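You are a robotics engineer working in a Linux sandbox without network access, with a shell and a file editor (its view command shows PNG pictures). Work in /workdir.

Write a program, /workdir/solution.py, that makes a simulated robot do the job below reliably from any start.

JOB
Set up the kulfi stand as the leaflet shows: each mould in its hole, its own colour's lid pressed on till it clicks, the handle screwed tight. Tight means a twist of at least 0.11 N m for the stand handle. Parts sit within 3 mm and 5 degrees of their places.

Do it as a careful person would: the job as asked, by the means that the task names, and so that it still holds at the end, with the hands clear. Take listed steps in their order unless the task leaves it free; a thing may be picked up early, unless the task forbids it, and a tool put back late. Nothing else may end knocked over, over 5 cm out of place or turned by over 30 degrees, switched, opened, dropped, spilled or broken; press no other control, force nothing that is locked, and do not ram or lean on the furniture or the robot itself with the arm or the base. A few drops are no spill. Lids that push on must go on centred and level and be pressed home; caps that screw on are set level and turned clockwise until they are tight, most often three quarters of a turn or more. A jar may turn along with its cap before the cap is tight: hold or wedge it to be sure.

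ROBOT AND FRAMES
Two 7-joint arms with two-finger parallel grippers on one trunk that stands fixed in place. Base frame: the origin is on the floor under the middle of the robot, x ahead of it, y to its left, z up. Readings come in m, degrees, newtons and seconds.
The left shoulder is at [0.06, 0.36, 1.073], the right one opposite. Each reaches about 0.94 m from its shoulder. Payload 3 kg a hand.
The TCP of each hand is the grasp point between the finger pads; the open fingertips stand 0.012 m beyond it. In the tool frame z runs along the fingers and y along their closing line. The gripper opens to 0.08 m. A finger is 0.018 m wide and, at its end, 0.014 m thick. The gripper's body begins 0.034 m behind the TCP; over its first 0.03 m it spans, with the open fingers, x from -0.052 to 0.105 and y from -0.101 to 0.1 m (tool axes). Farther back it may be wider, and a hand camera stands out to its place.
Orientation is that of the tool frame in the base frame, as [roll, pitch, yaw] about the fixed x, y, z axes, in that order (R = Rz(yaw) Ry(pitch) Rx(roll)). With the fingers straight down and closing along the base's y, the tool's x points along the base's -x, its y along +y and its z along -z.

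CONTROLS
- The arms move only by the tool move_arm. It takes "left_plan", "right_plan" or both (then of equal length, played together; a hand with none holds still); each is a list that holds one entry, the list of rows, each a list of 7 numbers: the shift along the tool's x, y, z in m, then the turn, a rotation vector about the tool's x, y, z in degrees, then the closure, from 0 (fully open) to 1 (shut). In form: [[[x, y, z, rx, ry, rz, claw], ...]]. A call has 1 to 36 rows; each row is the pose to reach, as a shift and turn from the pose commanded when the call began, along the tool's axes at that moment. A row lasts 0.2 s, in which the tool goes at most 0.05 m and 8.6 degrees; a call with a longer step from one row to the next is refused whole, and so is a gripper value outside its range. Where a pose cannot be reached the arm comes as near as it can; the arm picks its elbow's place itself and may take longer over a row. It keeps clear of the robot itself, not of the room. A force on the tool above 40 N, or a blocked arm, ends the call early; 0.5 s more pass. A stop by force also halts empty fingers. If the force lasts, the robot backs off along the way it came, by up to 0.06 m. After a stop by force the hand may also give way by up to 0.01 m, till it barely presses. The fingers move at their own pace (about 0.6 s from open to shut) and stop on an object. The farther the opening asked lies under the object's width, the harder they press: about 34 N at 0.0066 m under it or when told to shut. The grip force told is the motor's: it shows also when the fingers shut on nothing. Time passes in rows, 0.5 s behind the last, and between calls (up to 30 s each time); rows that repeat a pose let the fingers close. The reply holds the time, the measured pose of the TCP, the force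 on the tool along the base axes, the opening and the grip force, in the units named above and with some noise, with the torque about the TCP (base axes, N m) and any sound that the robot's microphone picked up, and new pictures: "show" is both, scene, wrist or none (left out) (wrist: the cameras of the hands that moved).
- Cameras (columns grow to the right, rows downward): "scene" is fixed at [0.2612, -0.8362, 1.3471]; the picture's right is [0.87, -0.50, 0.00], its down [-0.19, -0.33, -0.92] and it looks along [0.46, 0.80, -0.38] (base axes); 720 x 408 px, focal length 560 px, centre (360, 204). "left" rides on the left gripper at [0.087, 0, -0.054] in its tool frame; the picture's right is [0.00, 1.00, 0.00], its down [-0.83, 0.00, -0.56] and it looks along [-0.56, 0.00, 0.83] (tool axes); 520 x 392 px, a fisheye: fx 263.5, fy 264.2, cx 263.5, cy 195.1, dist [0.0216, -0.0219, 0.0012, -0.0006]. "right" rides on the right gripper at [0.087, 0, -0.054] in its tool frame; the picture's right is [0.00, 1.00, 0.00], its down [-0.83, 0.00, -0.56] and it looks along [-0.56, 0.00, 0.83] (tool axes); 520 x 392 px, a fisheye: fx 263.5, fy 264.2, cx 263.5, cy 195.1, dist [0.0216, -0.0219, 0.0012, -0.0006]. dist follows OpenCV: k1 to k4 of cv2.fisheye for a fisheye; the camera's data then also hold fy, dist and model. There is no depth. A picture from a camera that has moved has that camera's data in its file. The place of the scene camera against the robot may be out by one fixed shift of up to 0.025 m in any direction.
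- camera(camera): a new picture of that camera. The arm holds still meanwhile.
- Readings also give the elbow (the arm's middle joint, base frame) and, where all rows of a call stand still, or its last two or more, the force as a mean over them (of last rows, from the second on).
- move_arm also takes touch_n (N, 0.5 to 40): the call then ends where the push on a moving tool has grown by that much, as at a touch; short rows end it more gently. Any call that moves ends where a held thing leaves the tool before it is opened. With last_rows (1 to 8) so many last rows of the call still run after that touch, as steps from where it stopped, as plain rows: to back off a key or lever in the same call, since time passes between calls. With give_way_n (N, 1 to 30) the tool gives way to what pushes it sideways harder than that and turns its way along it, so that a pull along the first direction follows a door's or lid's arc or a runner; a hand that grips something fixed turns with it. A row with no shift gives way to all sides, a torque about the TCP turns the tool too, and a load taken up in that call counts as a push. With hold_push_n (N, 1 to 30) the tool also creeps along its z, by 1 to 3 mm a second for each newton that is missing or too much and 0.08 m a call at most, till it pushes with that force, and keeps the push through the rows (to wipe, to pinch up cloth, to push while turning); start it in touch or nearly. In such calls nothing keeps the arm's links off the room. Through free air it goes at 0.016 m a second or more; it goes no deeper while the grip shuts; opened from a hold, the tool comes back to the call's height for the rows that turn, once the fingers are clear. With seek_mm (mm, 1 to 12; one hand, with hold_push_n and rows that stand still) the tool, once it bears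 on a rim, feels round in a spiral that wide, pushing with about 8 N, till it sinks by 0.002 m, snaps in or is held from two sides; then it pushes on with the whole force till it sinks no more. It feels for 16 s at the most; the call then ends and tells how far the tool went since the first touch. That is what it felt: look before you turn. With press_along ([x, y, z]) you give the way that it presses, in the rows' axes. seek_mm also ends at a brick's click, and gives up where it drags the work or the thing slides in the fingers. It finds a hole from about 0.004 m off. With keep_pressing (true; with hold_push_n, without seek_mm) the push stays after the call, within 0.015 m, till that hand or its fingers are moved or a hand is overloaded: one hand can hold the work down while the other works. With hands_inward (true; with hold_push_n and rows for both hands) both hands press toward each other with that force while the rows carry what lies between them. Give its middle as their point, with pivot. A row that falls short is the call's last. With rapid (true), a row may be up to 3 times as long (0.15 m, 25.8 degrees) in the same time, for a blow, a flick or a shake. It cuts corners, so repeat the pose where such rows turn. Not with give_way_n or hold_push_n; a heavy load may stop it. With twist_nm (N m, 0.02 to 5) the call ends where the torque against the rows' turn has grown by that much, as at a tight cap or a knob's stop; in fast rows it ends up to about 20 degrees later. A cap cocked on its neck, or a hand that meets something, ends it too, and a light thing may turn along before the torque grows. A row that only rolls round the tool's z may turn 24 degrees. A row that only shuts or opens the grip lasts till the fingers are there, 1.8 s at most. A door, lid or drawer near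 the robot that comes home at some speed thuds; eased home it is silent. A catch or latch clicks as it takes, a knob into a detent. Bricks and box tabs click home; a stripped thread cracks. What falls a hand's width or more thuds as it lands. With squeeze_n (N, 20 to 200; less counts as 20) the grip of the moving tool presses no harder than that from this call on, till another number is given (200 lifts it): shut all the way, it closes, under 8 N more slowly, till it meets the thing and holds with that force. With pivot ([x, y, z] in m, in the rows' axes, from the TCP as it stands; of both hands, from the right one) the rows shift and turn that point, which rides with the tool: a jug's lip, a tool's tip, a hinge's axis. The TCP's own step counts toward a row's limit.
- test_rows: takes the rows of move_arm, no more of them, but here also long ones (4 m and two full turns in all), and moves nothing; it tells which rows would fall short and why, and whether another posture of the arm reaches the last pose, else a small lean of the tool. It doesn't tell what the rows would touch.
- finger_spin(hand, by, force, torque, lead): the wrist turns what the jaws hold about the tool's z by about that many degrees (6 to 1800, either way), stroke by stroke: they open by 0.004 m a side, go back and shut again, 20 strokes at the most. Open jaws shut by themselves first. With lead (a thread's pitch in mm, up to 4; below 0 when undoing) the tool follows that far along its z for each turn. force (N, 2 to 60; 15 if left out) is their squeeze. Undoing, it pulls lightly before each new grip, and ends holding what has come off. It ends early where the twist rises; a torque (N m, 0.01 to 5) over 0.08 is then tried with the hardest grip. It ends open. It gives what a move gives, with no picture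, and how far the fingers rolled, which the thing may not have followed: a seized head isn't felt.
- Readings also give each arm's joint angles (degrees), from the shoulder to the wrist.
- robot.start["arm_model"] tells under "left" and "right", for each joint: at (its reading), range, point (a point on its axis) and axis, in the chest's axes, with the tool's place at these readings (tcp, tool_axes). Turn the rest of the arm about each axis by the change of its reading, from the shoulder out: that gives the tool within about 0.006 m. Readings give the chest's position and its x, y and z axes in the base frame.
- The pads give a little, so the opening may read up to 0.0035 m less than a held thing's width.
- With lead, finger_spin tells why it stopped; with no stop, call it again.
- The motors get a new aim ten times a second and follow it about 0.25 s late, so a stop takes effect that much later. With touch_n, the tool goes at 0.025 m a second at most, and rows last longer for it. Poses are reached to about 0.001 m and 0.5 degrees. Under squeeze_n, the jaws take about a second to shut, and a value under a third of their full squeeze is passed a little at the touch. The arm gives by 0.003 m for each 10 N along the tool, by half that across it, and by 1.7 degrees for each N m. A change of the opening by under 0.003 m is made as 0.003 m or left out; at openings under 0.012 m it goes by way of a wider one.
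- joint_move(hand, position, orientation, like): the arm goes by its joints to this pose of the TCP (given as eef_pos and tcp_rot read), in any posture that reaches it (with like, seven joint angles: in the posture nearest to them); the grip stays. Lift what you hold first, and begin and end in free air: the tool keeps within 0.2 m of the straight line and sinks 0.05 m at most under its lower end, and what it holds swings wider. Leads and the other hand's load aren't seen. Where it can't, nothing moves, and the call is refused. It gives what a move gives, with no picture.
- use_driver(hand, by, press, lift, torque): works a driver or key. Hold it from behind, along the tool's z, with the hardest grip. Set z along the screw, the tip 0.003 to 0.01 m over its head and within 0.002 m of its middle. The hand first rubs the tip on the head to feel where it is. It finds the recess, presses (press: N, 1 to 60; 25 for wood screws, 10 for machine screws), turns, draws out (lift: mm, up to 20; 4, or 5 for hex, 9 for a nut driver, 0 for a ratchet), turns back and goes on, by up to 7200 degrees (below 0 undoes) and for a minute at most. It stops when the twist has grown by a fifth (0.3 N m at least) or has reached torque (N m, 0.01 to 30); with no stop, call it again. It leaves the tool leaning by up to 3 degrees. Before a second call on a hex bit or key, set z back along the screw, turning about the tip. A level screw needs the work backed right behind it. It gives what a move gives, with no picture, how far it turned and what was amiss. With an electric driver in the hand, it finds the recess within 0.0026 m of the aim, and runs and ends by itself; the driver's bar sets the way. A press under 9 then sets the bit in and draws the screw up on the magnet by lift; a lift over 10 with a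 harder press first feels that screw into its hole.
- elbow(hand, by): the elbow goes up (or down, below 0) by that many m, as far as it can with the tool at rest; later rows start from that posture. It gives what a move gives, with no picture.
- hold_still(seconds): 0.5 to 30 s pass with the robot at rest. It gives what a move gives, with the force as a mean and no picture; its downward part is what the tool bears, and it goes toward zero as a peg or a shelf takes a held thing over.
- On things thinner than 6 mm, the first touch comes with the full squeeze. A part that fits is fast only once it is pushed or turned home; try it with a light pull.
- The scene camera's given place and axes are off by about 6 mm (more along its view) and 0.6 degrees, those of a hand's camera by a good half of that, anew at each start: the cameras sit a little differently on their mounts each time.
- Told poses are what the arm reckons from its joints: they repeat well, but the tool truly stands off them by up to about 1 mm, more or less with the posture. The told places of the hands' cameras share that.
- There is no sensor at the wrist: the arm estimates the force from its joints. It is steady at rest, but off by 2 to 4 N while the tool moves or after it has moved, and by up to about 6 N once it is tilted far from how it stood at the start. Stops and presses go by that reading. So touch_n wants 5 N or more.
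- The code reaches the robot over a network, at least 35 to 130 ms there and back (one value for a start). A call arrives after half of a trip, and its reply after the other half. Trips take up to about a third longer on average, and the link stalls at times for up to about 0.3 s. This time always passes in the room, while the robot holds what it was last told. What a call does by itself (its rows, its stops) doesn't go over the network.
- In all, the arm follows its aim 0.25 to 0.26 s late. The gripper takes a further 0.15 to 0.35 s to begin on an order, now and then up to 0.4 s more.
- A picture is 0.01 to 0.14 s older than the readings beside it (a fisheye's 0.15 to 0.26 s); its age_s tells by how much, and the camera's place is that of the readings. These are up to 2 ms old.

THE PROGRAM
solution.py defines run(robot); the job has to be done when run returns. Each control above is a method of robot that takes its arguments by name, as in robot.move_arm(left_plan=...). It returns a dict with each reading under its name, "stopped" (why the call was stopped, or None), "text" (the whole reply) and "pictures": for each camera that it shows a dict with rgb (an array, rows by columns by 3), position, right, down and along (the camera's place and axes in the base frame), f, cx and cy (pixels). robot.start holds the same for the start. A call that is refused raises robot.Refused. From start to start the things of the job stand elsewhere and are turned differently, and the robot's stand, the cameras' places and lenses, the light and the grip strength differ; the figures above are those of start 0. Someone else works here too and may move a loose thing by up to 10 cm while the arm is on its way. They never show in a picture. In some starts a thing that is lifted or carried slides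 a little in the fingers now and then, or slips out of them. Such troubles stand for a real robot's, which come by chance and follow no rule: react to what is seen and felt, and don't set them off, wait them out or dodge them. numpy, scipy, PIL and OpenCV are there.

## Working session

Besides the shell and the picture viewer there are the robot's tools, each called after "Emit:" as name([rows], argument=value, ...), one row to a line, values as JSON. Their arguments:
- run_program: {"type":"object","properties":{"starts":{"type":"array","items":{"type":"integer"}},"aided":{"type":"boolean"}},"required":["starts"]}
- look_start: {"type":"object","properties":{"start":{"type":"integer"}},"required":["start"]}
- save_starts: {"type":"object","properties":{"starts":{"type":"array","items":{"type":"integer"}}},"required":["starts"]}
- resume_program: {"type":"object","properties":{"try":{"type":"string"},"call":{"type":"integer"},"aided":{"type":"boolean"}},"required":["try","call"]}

Start 0 reads:
time: 0.0
left_eef_pos: [0.5517, 0.2024, 1.1532]
left_tcp_rot: [-180.0, 0.0, 179.9]
left_ft_force: [0.0, 0.0, 0.0]
left_ft_torque: [0.0, 0.0, 0.0]
left_grip_width: 0.0799
left_grip_force: 0.1
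left_joint angles: [10.5, -8.2, 6.8, 115.6, 1.0, 72.5, 16.9]
left_elbow: [0.0941, 0.344, 1.3971]
right_eef_pos: [0.5495, -0.2263, 1.1252]
right_tcp_rot: [180.0, 0.0, 179.9]
right_ft_force: [0.0, 0.0, 0.0]
right_ft_torque: [0.0, 0.0, 0.0]
right_grip_width: 0.0799
right_grip_force: 0.0
right_joint angles: [9.9, -9.0, 5.1, 120.7, 0.8, 68.3, 14.7]
right_elbow: [0.0899, -0.3471, 1.398]
chest position: [0.0, -0.0, 1.073]
chest axes: [[1.0, -0.0004, 0.0], [0.0004, 1.0, 0.0], [0.0, 0.0, 1.0]]
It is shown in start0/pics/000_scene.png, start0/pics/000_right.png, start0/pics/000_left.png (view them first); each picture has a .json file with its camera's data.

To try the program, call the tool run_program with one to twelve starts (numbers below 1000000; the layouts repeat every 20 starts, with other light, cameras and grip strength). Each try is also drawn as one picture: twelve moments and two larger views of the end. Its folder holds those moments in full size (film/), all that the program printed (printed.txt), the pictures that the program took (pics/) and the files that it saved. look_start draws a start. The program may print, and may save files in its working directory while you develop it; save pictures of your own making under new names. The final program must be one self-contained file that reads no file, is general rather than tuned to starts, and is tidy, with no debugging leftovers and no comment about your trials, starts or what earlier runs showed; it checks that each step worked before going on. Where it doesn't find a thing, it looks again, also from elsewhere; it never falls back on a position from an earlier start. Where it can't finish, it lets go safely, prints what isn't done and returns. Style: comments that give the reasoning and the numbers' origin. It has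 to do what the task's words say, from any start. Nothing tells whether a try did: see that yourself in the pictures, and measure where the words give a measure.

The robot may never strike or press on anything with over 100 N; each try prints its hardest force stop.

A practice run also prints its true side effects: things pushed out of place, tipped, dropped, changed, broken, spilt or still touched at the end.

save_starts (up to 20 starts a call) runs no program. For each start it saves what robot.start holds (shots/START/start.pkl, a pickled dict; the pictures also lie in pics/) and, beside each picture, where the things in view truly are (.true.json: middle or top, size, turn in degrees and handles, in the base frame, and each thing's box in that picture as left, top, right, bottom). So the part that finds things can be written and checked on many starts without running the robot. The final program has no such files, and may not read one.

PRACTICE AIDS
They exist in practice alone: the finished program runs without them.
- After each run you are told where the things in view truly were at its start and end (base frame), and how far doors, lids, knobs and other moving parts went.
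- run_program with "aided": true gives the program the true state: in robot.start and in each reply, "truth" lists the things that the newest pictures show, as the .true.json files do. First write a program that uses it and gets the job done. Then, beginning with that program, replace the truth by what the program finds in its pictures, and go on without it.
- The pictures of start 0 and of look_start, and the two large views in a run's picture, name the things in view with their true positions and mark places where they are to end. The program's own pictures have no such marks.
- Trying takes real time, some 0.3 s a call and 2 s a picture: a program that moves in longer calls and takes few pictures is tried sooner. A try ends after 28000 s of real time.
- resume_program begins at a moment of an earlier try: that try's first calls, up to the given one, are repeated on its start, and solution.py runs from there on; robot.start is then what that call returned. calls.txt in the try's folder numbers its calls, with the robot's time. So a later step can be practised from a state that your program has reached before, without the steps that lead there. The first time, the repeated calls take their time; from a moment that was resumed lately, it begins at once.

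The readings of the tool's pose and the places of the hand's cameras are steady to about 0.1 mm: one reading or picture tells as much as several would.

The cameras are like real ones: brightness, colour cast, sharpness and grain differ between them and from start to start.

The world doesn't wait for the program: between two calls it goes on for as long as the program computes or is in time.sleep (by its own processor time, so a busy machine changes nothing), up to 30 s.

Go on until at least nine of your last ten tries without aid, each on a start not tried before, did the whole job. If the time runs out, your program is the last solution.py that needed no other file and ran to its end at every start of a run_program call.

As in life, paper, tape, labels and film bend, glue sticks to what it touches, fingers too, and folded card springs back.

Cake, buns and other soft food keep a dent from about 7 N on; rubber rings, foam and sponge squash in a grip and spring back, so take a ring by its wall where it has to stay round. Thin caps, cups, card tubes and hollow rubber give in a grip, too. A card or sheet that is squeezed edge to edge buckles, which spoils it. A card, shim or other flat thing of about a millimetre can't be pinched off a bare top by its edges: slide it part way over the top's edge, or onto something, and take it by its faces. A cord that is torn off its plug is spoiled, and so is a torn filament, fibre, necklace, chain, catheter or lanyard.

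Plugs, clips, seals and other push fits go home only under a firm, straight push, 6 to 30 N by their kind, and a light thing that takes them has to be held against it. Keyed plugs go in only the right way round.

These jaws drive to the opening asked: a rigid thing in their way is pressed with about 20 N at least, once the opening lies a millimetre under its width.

```bash
cd /workdir; ls -laR . | head -50; cat start0/pics/*.json; nproc; free -g; python3 -c "import cv2, scipy, numpy; print(cv2.__version__, scipy.__version__, numpy.__version__)"
```

```text
.:
total 16
drwxr-xr-x  4 agent agent 4096 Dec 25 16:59 .
drwxr-xr-x 22 root  root  4096 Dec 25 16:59 ..
drwxr-xr-x  2 agent agent 4096 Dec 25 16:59 pics
drwxr-xr-x  3 agent agent 4096 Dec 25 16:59 start0

./pics:
total 8
drwxr-xr-x 2 agent agent 4096 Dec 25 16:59 .
drwxr-xr-x 4 agent agent 4096 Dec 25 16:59 ..

./start0:
total 12
drwxr-xr-x 3 agent agent 4096 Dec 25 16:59 .
drwxr-xr-x 4 agent agent 4096 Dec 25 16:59 ..
drwxr-xr-x 2 agent agent 4096 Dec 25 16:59 pics

./start0/pics:
total 1068
drwxr-xr-x 2 agent agent   4096 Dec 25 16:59 .
drwxr-xr-x 3 agent agent   4096 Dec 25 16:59 ..
-rw-r--r-- 1 agent agent    274 Jan  1  1970 000_left.json
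-rw-r--r-- 1 agent agent 294656 Jan  1  1970 000_left.png
-rw-r--r-- 1 agent agent    274 Jan  1  1970 000_right.json
-rw-r--r-- 1 agent agent 306597 Jan  1  1970 000_right.png
-rw-r--r-- 1 agent agent    199 Jan  1  1970 000_scene.json
-rw-r--r-- 1 agent agent 469098 Jan  1  1970 000_scene.png
{"position": [0.4643, 0.2032, 1.2079], "right": [0.0019, 1.0, -0.0002], "down": [0.8269, -0.0014, 0.5623], "along": [0.5623, -0.0011, -0.8269], "f": 263.5, "cx": 263.5, "cy": 195.1, "fy": 264.2, "dist": [0.0216, -0.0219, 0.0012, -0.0006], "model": "fisheye", "age_s": 0.247}{"position": [0.4631, -0.2259, 1.179], "right": [0.0011, 1.0, -0.0007], "down": [0.8267, -0.0005, 0.5626], "along": [0.5626, -0.0012, -0.8267], "f": 263.5, "cx": 263.5, "cy": 195.1, "fy": 264.2, "dist": [0.0216, -0.0219, 0.0012, -0.0006], "model": "fisheye", "age_s": 0.225}{"position": [0.2612, -0.8362, 1.3471], "right": [0.8675, -0.4974, 0.0], "down": [-0.1895, -0.3305, -0.9246], "along": [0.4599, 0.8021, -0.3809], "f": 560.5, "cx": 360.0, "cy": 204.0, "age_s": 0.083}2
               total        used        free      shared  buff/cache   available
Mem:               3           0           3           0           0           3
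Swap:              0           0           0
4.12.0 1.16.1 2.3.5
```

View /workdir/start0/pics/000_scene.png

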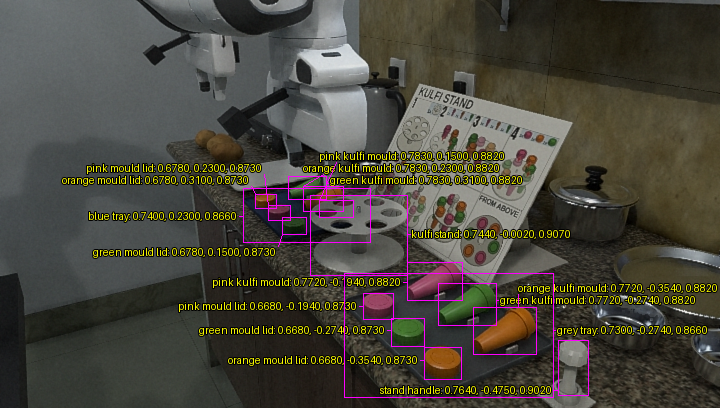

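View /workdir/start0/pics/000_right.png

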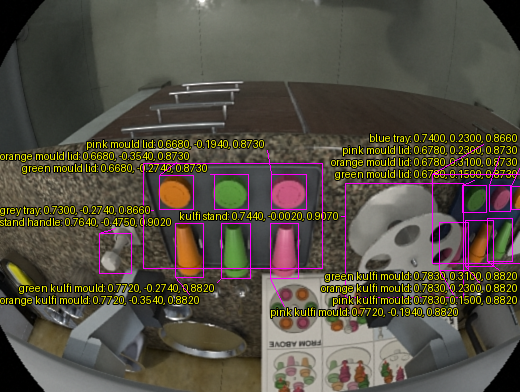

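View /workdir/start0/pics/000_left.png

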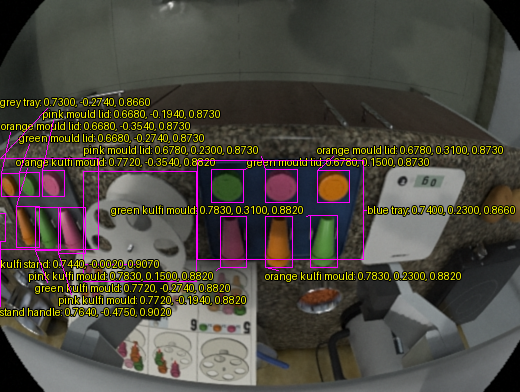

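Emit:
save_starts(starts=[0,1,2,3,4,5,6,7,8,9,10,11,12,13,14,15,16,17,18,19])

```text
shots/0: start.pkl, pics/000_scene.true.json, pics/000_right.true.json, pics/000_left.true.json
shots/1: start.pkl, pics/000_scene.true.json, pics/000_right.true.json, pics/000_left.true.json
shots/2: start.pkl, pics/000_scene.true.json, pics/000_right.true.json, pics/000_left.true.json
shots/3: start.pkl, pics/000_scene.true.json, pics/000_right.true.json, pics/000_left.true.json
shots/4: start.pkl, pics/000_scene.true.json, pics/000_right.true.json, pics/000_left.true.json
shots/5: start.pkl, pics/000_scene.true.json, pics/000_right.true.json, pics/000_left.true.json
shots/6: start.pkl, pics/000_scene.true.json, pics/000_right.true.json, pics/000_left.true.json
shots/7: start.pkl, pics/000_scene.true.json, pics/000_right.true.json, pics/000_left.true.json
shots/8: start.pkl, pics/000_scene.true.json, pics/000_right.true.json, pics/000_left.true.json
shots/9: start.pkl, pics/000_scene.true.json, pics/000_right.true.json, pics/000_left.true.json
shots/10: start.pkl, pics/000_scene.true.json, pics/000_right.true.json, pics/000_left.true.json
shots/11: start.pkl, pics/000_scene.true.json, pics/000_right.true.json, pics/000_left.true.json
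shots/12: start.pkl, pics/000_scene.true.json, pics/000_right.true.json, pics/000_left.true.json
shots/13: start.pkl, pics/000_scene.true.json, pics/000_right.true.json, pics/000_left.true.json
shots/14: start.pkl, pics/000_scene.true.json, pics/000_right.true.json, pics/000_left.true.json
shots/15: start.pkl, pics/000_scene.true.json, pics/000_right.true.json, pics/000_left.true.json
shots/16: start.pkl, pics/000_scene.true.json, pics/000_right.true.json, pics/000_left.true.json
shots/17: start.pkl, pics/000_scene.true.json, pics/000_right.true.json, pics/000_left.true.json
shots/18: start.pkl, pics/000_scene.true.json, pics/000_right.true.json, pics/000_left.true.json
shots/19: start.pkl, pics/000_scene.true.json, pics/000_right.true.json, pics/000_left.true.json
```

```bash
cd /workdir; ls -R shots/0; cat shots/0/pics/000_scene.true.json; echo; python3 -c "
import pickle
s=pickle.load(open('shots/0/start.pkl','rb'))
for k,v in s.items():
    if k=='pictures':
        for c,p in v.items(): print(c,{a:(b if a!='rgb' else b.shape) for a,b in p.items()})
    else: print(k,':',v)
"
```

```text
shots/0:
pics
start.pkl

shots/0/pics:
000_left.json
000_left.png
000_left.true.json
000_right.json
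000_right.png
000_right.true.json
000_scene.json
000_scene.png
000_scene.true.json
{"time_s": 0.0, "things": [{"name": "kulfi stand", "centre": [0.744, -0.002, 0.907], "size": [0.178, 0.178, 0.094], "yaw": -90.0, "tilt": 0, "foot_top_z": [0.86, 0.954], "box": [310, 195, 407, 275]}, {"name": "green kulfi mould", "centre": [0.783, 0.31, 0.882], "size": [0.046, 0.046, 0.088], "yaw": -88.0, "tilt": 81, "foot_top_z": [0.847, 0.916], "box": [288, 176, 326, 199]}, {"name": "orange kulfi mould", "centre": [0.783, 0.23, 0.882], "size": [0.046, 0.046, 0.088], "yaw": -88.0, "tilt": 81, "foot_top_z": [0.847, 0.916], "box": [303, 186, 343, 211]}, {"name": "pink kulfi mould", "centre": [0.783, 0.15, 0.882], "size": [0.046, 0.046, 0.088], "yaw": -88.0, "tilt": 81, "foot_top_z": [0.847, 0.916], "box": [319, 200, 353, 217]}, {"name": "green kulfi mould", "centre": [0.772, -0.274, 0.882], "size": [0.046, 0.046, 0.088], "yaw": -87.0, "tilt": 81, "foot_top_z": [0.847, 0.916], "box": [438, 283, 496, 325]}, {"name": "orange kulfi mould", "centre": [0.772, -0.354, 0.882], "size": [0.046, 0.046, 0.088], "yaw": -87.0, "tilt": 81, "foot_top_z": [0.847, 0.916], "box": [473, 307, 536, 354]}, {"name": "pink kulfi mould", "centre": [0.772, -0.194, 0.882], "size": [0.046, 0.046, 0.088], "yaw": -87.0, "tilt": 81, "foot_top_z": [0.847, 0.916], "box": [407, 262, 462, 300]}, {"name": "green mould lid", "centre": [0.678, 0.15, 0.873], "size": [0.046, 0.046, 0.018], "yaw": 180.0, "tilt": 0, "foot_top_z": [0.864, 0.881], "box": [282, 217, 306, 234]}, {"name": "orange mould lid", "centre": [0.678, 0.31, 0.873], "size": [0.046, 0.046, 0.018], "yaw": 180.0, "tilt": 0, "foot_top_z": [0.864, 0.881], "box": [255, 194, 276, 208]}, {"name": "pink mould lid", "centre": [0.678, 0.23, 0.873], "size": [0.046, 0.046, 0.018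], "yaw": 180.0, "tilt": 0, "foot_top_z": [0.864, 0.881], "box": [268, 205, 290, 220]}, {"name": "green mould lid", "centre": [0.668, -0.274, 0.873], "size": [0.046, 0.046, 0.018], "yaw": -180.0, "tilt": 0, "foot_top_z": [0.864, 0.881], "box": [391, 318, 424, 346]}, {"name": "orange mould lid", "centre": [0.668, -0.354, 0.873], "size": [0.046, 0.046, 0.018], "yaw": -180.0, "tilt": 0, "foot_top_z": [0.864, 0.881], "box": [424, 347, 461, 379]}, {"name": "pink mould lid", "centre": [0.668, -0.194, 0.873], "size": [0.046, 0.046, 0.018], "yaw": -180.0, "tilt": 0, "foot_top_z": [0.864, 0.881], "box": [363, 293, 393, 319]}, {"name": "stand handle", "centre": [0.764, -0.475, 0.902], "size": [0.032, 0.032, 0.075], "yaw": -178.0, "tilt": 0, "foot_top_z": [0.865, 0.94], "box": [558, 340, 588, 395]}, {"name": "grey tray", "centre": [0.73, -0.274, 0.866], "size": [0.25, 0.205, 0.013], "yaw": -90.0, "tilt": 0, "foot_top_z": [0.86, 0.873], "box": [344, 273, 553, 397]}, {"name": "blue tray", "centre": [0.74, 0.23, 0.866], "size": [0.25, 0.205, 0.013], "yaw": -90.0, "tilt": 0, "foot_top_z": [0.86, 0.873], "box": [243, 188, 370, 242]}]}
stopped : None
text : time: 0.0
left_eef_pos: [0.5517, 0.2024, 1.1532]
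left_tcp_rot: [-180.0, 0.0, 179.9]
left_ft_force: [0.0, 0.0, 0.0]
left_ft_torque: [0.0, 0.0, 0.0]
left_grip_width: 0.0799
left_grip_force: 0.1
left_joint angles: [10.5, -8.2, 6.8, 115.6, 1.0, 72.5, 16.9]
left_elbow: [0.0941, 0.344, 1.3971]
right_eef_pos: [0.5495, -0.2263, 1.1252]
right_tcp_rot: [180.0, 0.0, 179.9]
right_ft_force: [0.0, 0.0, 0.0]
right_ft_torque: [0.0, 0.0, 0.0]
right_grip_width: 0.0799
right_grip_force: 0.0
right_joint angles: [9.9, -9.0, 5.1, 120.7, 0.8, 68.3, 14.7]
right_elbow: [0.0899, -0.3471, 1.398]
chest position: [0.0, -0.0, 1.073]
chest axes: [[1.0, -0.0004, 0.0], [0.0004, 1.0, 0.0], [0.0, 0.0, 1.0]]
time : 0.0
left_eef_pos : [0.5517, 0.2024, 1.1532]
left_tcp_rot : [-180.0, 0.0, 179.9]
left_ft_force : [0.0, 0.0, 0.0]
left_ft_torque : [0.0, 0.0, 0.0]
left_grip_width : 0.0799
left_grip_force : 0.1
left_joint angles : [10.5, -8.2, 6.8, 115.6, 1.0, 72.5, 16.9]
left_elbow : [0.0941, 0.344, 1.3971]
right_eef_pos : [0.5495, -0.2263, 1.1252]
right_tcp_rot : [180.0, 0.0, 179.9]
right_ft_force : [0.0, 0.0, 0.0]
right_ft_torque : [0.0, 0.0, 0.0]
right_grip_width : 0.0799
right_grip_force : 0.0
right_joint angles : [9.9, -9.0, 5.1, 120.7, 0.8, 68.3, 14.7]
right_elbow : [0.0899, -0.3471, 1.398]
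chest position : [0.0, -0.0, 1.073]
chest axes : [[1.0, -0.0004, 0.0], [0.0004, 1.0, 0.0], [0.0, 0.0, 1.0]]
scene {'position': array([ 0.2612, -0.8362,  1.3471]), 'right': array([ 0.8675, -0.4974,  0.    ]), 'down': array([-0.1895, -0.3305, -0.9246]), 'along': array([ 0.4599,  0.8021, -0.3809]), 'f': 560.5, 'cx': 360.0, 'cy': 204.0, 'age_s': 0.083, 'rgb': (408, 720, 3)}
right {'position': array([ 0.4631, -0.2259,  1.179 ]), 'right': array([ 1.1e-03,  1.0e+00, -7.0e-04]), 'down': array([ 8.267e-01, -5.000e-04,  5.626e-01]), 'along': array([ 0.5626, -0.0012, -0.8267]), 'f': 263.5, 'cx': 263.5, 'cy': 195.1, 'fy': 264.2, 'dist': array([ 0.0216, -0.0219,  0.0012, -0.0006]), 'model': 'fisheye', 'age_s': 0.225, 'rgb': (392, 520, 3)}
left {'position': array([0.4643, 0.2032, 1.2079]), 'right': array([ 1.9e-03,  1.0e+00, -2.0e-04]), 'down': array([ 0.8269, -0.0014,  0.5623]), 'along': array([ 0.5623, -0.0011, -0.8269]), 'f': 263.5, 'cx': 263.5, 'cy': 195.1, 'fy': 264.2, 'dist': array([ 0.0216, -0.0219,  0.0012, -0.0006]), 'model': 'fisheye', 'age_s': 0.247, 'rgb': (392, 520, 3)}
arm_model : {'left': {'at': [10.52, -8.16, 6.81, 115.64, 1.01, 72.5, 16.88], 'range': [[-164.0, 164.0], [-99.0, 99.0], [-164.0, 164.0], [6.0, 174.0], [-164.0, 164.0], [-33.0, 179.0], [-209.0, 119.0]], 'point': [[0.06, 0.36, 0.0], [0.06, 0.36, 0.0], [0.0159, 0.3682, 0.3128], [0.0938, 0.3438, 0.3244], [0.4674, 0.2284, 0.2874], [0.4674, 0.2284, 0.2874], [0.5516, 0.2027, 0.1804]], 'axis': [[0.0, 0.0, -1.0], [0.1825, 0.9832, 0.0], [0.1396, -0.0259, -0.9899], [0.2966, 0.9549, 0.0168], [-0.9121, 0.278, 0.3012], [0.2915, 0.9566, 0.0], [0.0005, -0.0001, 1.0]], 'slides': [False, False, False, False, False, False, False], 'tcp': [0.5515, 0.2028, 0.0804], 'tool_axes': [[-1.0, 0.0012, 0.0005], [0.0012, 1.0, 0.0001], [-0.0005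, 0.0001, -1.0]]}, 'right': {'at': [9.94, -8.97, 5.09, 120.71, 0.84, 68.25, 14.69], 'range': [[-164.0, 164.0], [-99.0, 99.0], [-164.0, 164.0], [6.0, 174.0], [-164.0, 164.0], [-33.0, 179.0], [-209.0, 119.0]], 'point': [[0.06, -0.36, 0.0], [0.06, -0.36, 0.0], [0.0114, -0.3685, 0.3121], [0.0901, -0.3473, 0.325], [0.4644, -0.2482, 0.2591], [0.4644, -0.2482, 0.2591], [0.5495, -0.2259, 0.1521]], 'axis': [[0.0, 0.0, 1.0], [-0.1726, 0.985, 0.0], [-0.1537, -0.0269, 0.9878], [-0.2582, 0.966, -0.0138], [0.8985, 0.2349, -0.3709], [-0.253, 0.9675, -0.0002], [-0.0004, -0.0003, -1.0]], 'slides': [False, False, False, False, False, False, False], 'tcp': [0.5495, -0.226, 0.0521], 'tool_axes': [[-1.0, 0.0007, 0.0004], [0.0007, 1.0, -0.0003], [-0.0004, -0.0003, -1.0]]}}
```

```bash
cd /workdir; mkdir -p v; python3 -c "
import pickle,cv2,numpy as np
s=pickle.load(open('shots/0/start.pkl','rb'))
im=s['pictures']['scene']['rgb'][:,:,::-1]
cv2.imwrite('v/a.png',cv2.resize(im[60:408,220:660],None,fx=3.2,fy=3.2,interpolation=cv2.INTER_CUBIC))
"
```

```text
(no output)
```

View /workdir/v/a.png

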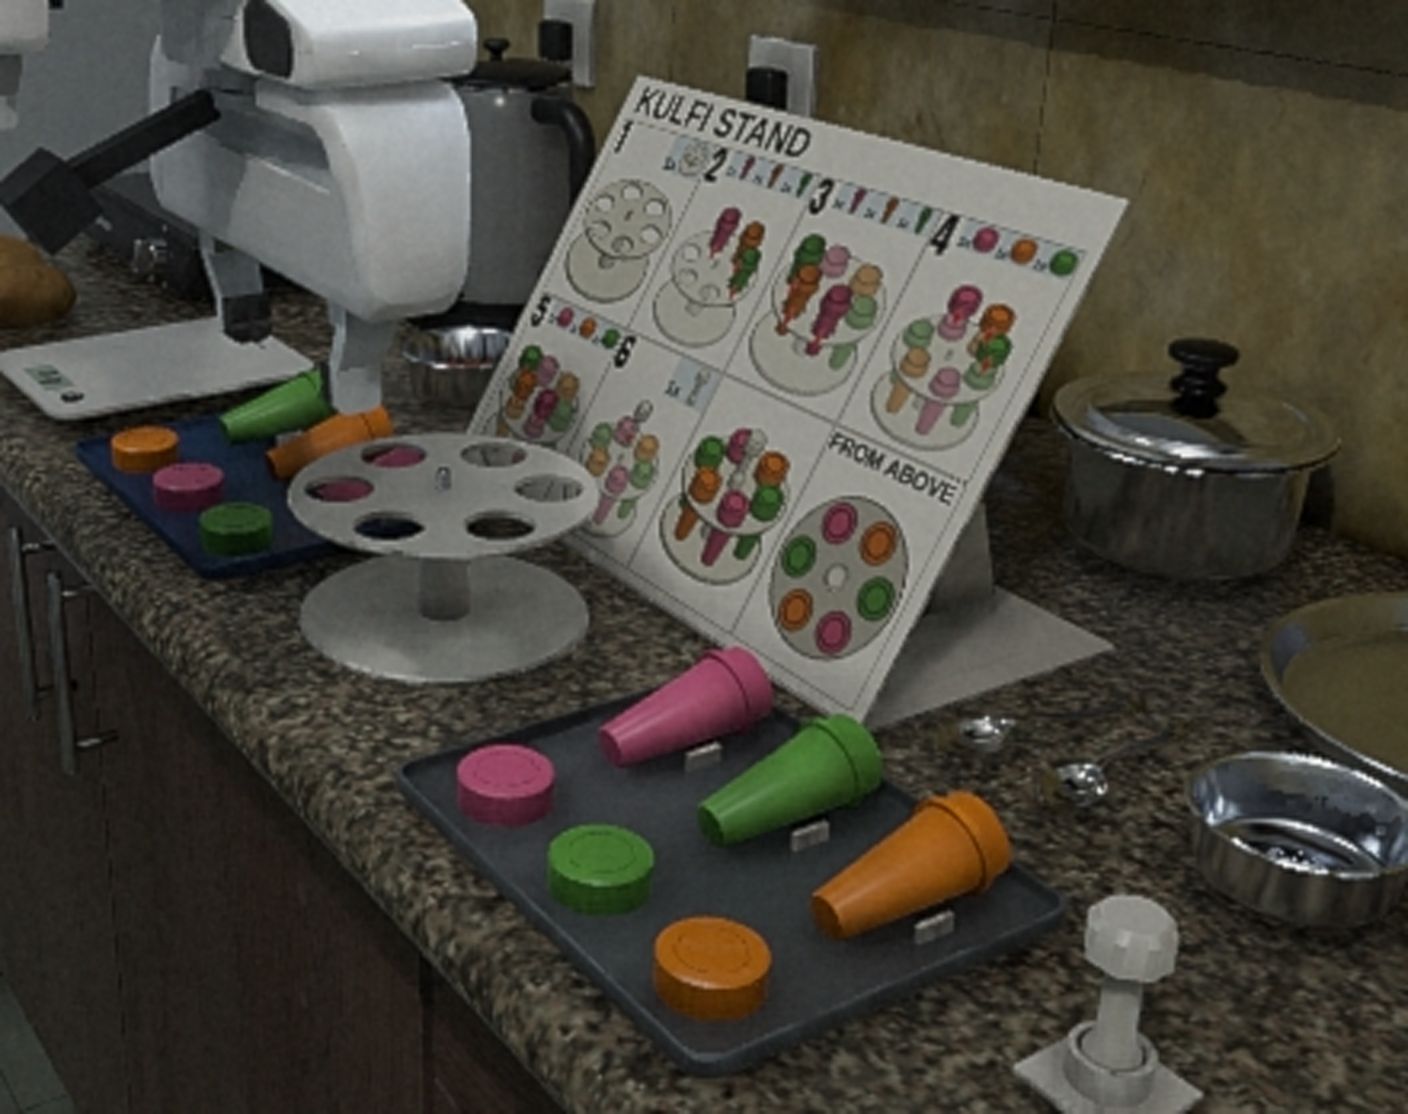

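```bash
cd /workdir; python3 -c "
import pickle,cv2,numpy as np
for g in range(4):
    ims=[]
    for i in range(g*6,min(20,g*6+6)):
        s=pickle.load(open(f'shots/{i}/start.pkl','rb'))
        im=s['pictures']['scene']['rgb'][:,:,::-1].copy()
        cv2.putText(im,str(i),(10,30),0,1,(0,255,255),2)
        ims.append(im)
    while len(ims)<6: ims.append(np.zeros_like(ims[0]))
    cv2.imwrite(f'v/g{g}.png',np.vstack([np.hstack(ims[k:k+2]) for k in (0,2,4)]))
"
python3 -c "
import json,pickle
for i in range(20):
    d={}
    for c in ('scene','left','right'):
        for t in json.load(open(f'/workdir/shots/{i}/pics/000_{c}.true.json'))['things']:
            d[(t['name'],tuple(t['centre']))]=t
    s=pickle.load(open(f'/workdir/shots/{i}/start.pkl','rb'))
    print('---',i,s['left_eef_pos'],s['right_eef_pos'],s['chest position'],s['pictures']['scene']['position'])
    for k,t in d.items():
        if 'lid' in t['name'] or ('mould' in t['name'] and 'green' not in t['name']): continue
        print('  ',t['name'],t['centre'],t['size'],t['yaw'],t['tilt'],t['foot_top_z'])
"
```

```text
--- 0 [0.5517, 0.2024, 1.1532] [0.5495, -0.2263, 1.1252] [0.0, -0.0, 1.073] [ 0.2612 -0.8362  1.3471]
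   kulfi stand [0.744, -0.002, 0.907] [0.178, 0.178, 0.094] -90.0 0 [0.86, 0.954]
   green kulfi mould [0.783, 0.31, 0.882] [0.046, 0.046, 0.088] -88.0 81 [0.847, 0.916]
   green kulfi mould [0.772, -0.274, 0.882] [0.046, 0.046, 0.088] -87.0 81 [0.847, 0.916]
   stand handle [0.764, -0.475, 0.902] [0.032, 0.032, 0.075] -178.0 0 [0.865, 0.94]
   grey tray [0.73, -0.274, 0.866] [0.25, 0.205, 0.013] -90.0 0 [0.86, 0.873]
   blue tray [0.74, 0.23, 0.866] [0.25, 0.205, 0.013] -90.0 0 [0.86, 0.873]
--- 1 [0.4988, 0.2899, 1.139] [0.6152, -0.1431, 1.1828] [0.0001, -0.0001, 1.073] [ 0.0652 -0.5739  1.3647]
   kulfi stand [0.741, 0.087, 0.907] [0.178, 0.178, 0.094] -82.0 0 [0.86, 0.954]
   green kulfi mould [0.783, 0.41, 0.882] [0.046, 0.046, 0.088] -88.0 81 [0.847, 0.916]
   green kulfi mould [0.782, -0.17, 0.882] [0.046, 0.046, 0.088] -88.0 81 [0.847, 0.916]
   stand handle [0.714, -0.354, 0.902] [0.032, 0.032, 0.075] -153.0 0 [0.865, 0.94]
   grey tray [0.74, -0.17, 0.866] [0.25, 0.205, 0.013] -90.0 0 [0.86, 0.873]
   blue tray [0.74, 0.33, 0.866] [0.25, 0.205, 0.013] -90.0 0 [0.86, 0.873]
--- 2 [0.6229, 0.2596, 1.199] [0.5638, -0.2809, 1.1858] [0.0, 0.0, 1.073] [ 0.0602 -0.7841  1.2039]
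   kulfi stand [0.62, -0.008, 0.907] [0.178, 0.178, 0.094] -86.0 0 [0.86, 0.954]
   green kulfi mould [0.682, 0.31, 0.882] [0.046, 0.046, 0.088] -88.0 81 [0.847, 0.916]
   green kulfi mould [0.676, -0.262, 0.882] [0.046, 0.046, 0.088] -89.0 81 [0.847, 0.916]
   stand handle [0.65, -0.441, 0.902] [0.032, 0.032, 0.075] -179.0 0 [0.865, 0.94]
   grey tray [0.634, -0.261, 0.866] [0.25, 0.205, 0.013] -92.0 0 [0.86, 0.873]
   blue tray [0.64, 0.23, 0.866] [0.25, 0.205, 0.013] -90.0 0 [0.86, 0.873]
--- 3 [0.5803, 0.169, 1.1759] [0.559, -0.2961, 1.1374] [0.0002, -0.0002, 1.073] [-0.0111 -0.7777  1.218 ]
   kulfi stand [0.682, -0.05, 0.907] [0.178, 0.178, 0.094] -90.0 0 [0.86, 0.954]
   green kulfi mould [0.732, 0.26, 0.882] [0.046, 0.046, 0.088] -88.0 81 [0.847, 0.916]
   green kulfi mould [0.732, -0.32, 0.882] [0.046, 0.046, 0.088] -88.0 81 [0.847, 0.916]
   stand handle [0.685, -0.527, 0.902] [0.032, 0.032, 0.075] 164.0 0 [0.865, 0.94]
   grey tray [0.69, -0.32, 0.866] [0.25, 0.205, 0.013] -90.0 0 [0.86, 0.873]
   blue tray [0.69, 0.18, 0.866] [0.25, 0.205, 0.013] -90.0 0 [0.86, 0.873]
--- 4 [0.5766, 0.2625, 1.1365] [0.6261, -0.179, 1.148] [0.0, -0.0002, 1.0728] [0.0146 0.6227 1.2997]
   kulfi stand [0.69, 0.033, 0.907] [0.178, 0.178, 0.094] -96.0 0 [0.86, 0.954]
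   green kulfi mould [0.722, 0.363, 0.882] [0.046, 0.046, 0.088] -89.0 81 [0.847, 0.916]
   green kulfi mould [0.729, -0.209, 0.882] [0.046, 0.046, 0.088] -86.0 81 [0.847, 0.916]
   stand handle [0.688, -0.403, 0.902] [0.032, 0.032, 0.075] 162.0 0 [0.865, 0.94]
   blue tray [0.677, 0.284, 0.866] [0.25, 0.205, 0.013] -92.0 0 [0.86, 0.873]
   grey tray [0.687, -0.21, 0.866] [0.25, 0.205, 0.013] -89.0 0 [0.86, 0.873]
--- 5 [0.5532, 0.3018, 1.2166] [0.559, -0.1296, 1.1478] [0.0002, -0.0001, 1.0731] [0.1081 0.7333 1.2577]
   kulfi stand [0.624, 0.044, 0.907] [0.178, 0.178, 0.094] -90.0 0 [0.86, 0.954]
   green kulfi mould [0.683, 0.36, 0.882] [0.046, 0.046, 0.088] -88.0 81 [0.847, 0.916]
   green kulfi mould [0.682, -0.22, 0.882] [0.046, 0.046, 0.088] -88.0 81 [0.847, 0.916]
   stand handle [0.64, -0.432, 0.902] [0.032, 0.032, 0.075] -145.0 0 [0.865, 0.94]
   grey tray [0.64, -0.22, 0.866] [0.25, 0.205, 0.013] -90.0 0 [0.86, 0.873]
   blue tray [0.64, 0.28, 0.866] [0.25, 0.205, 0.013] -90.0 0 [0.86, 0.873]
--- 6 [0.5333, 0.192, 1.1568] [0.5023, -0.2733, 1.2333] [-0.0001, 0.0001, 1.073] [ 0.0902 -0.779   1.3621]
   kulfi stand [0.681, -0.074, 0.907] [0.178, 0.178, 0.094] -86.0 0 [0.86, 0.954]
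   green kulfi mould [0.731, 0.247, 0.882] [0.046, 0.046, 0.088] -89.0 81 [0.847, 0.916]
   green kulfi mould [0.725, -0.318, 0.882] [0.046, 0.046, 0.088] -91.0 81 [0.847, 0.916]
   stand handle [0.696, -0.498, 0.902] [0.032, 0.032, 0.075] 170.0 0 [0.865, 0.94]
   blue tray [0.687, 0.168, 0.866] [0.25, 0.205, 0.013] -91.0 0 [0.86, 0.873]Traceback (most recent call last):
  File "<string>", line 12, in <module>
    print('  ',t['name'],t['centre'],t['size'],t['yaw'],t['tilt'],t['foot_top_z'])
                                     ~^^^^^^^^
KeyError: 'size'
```

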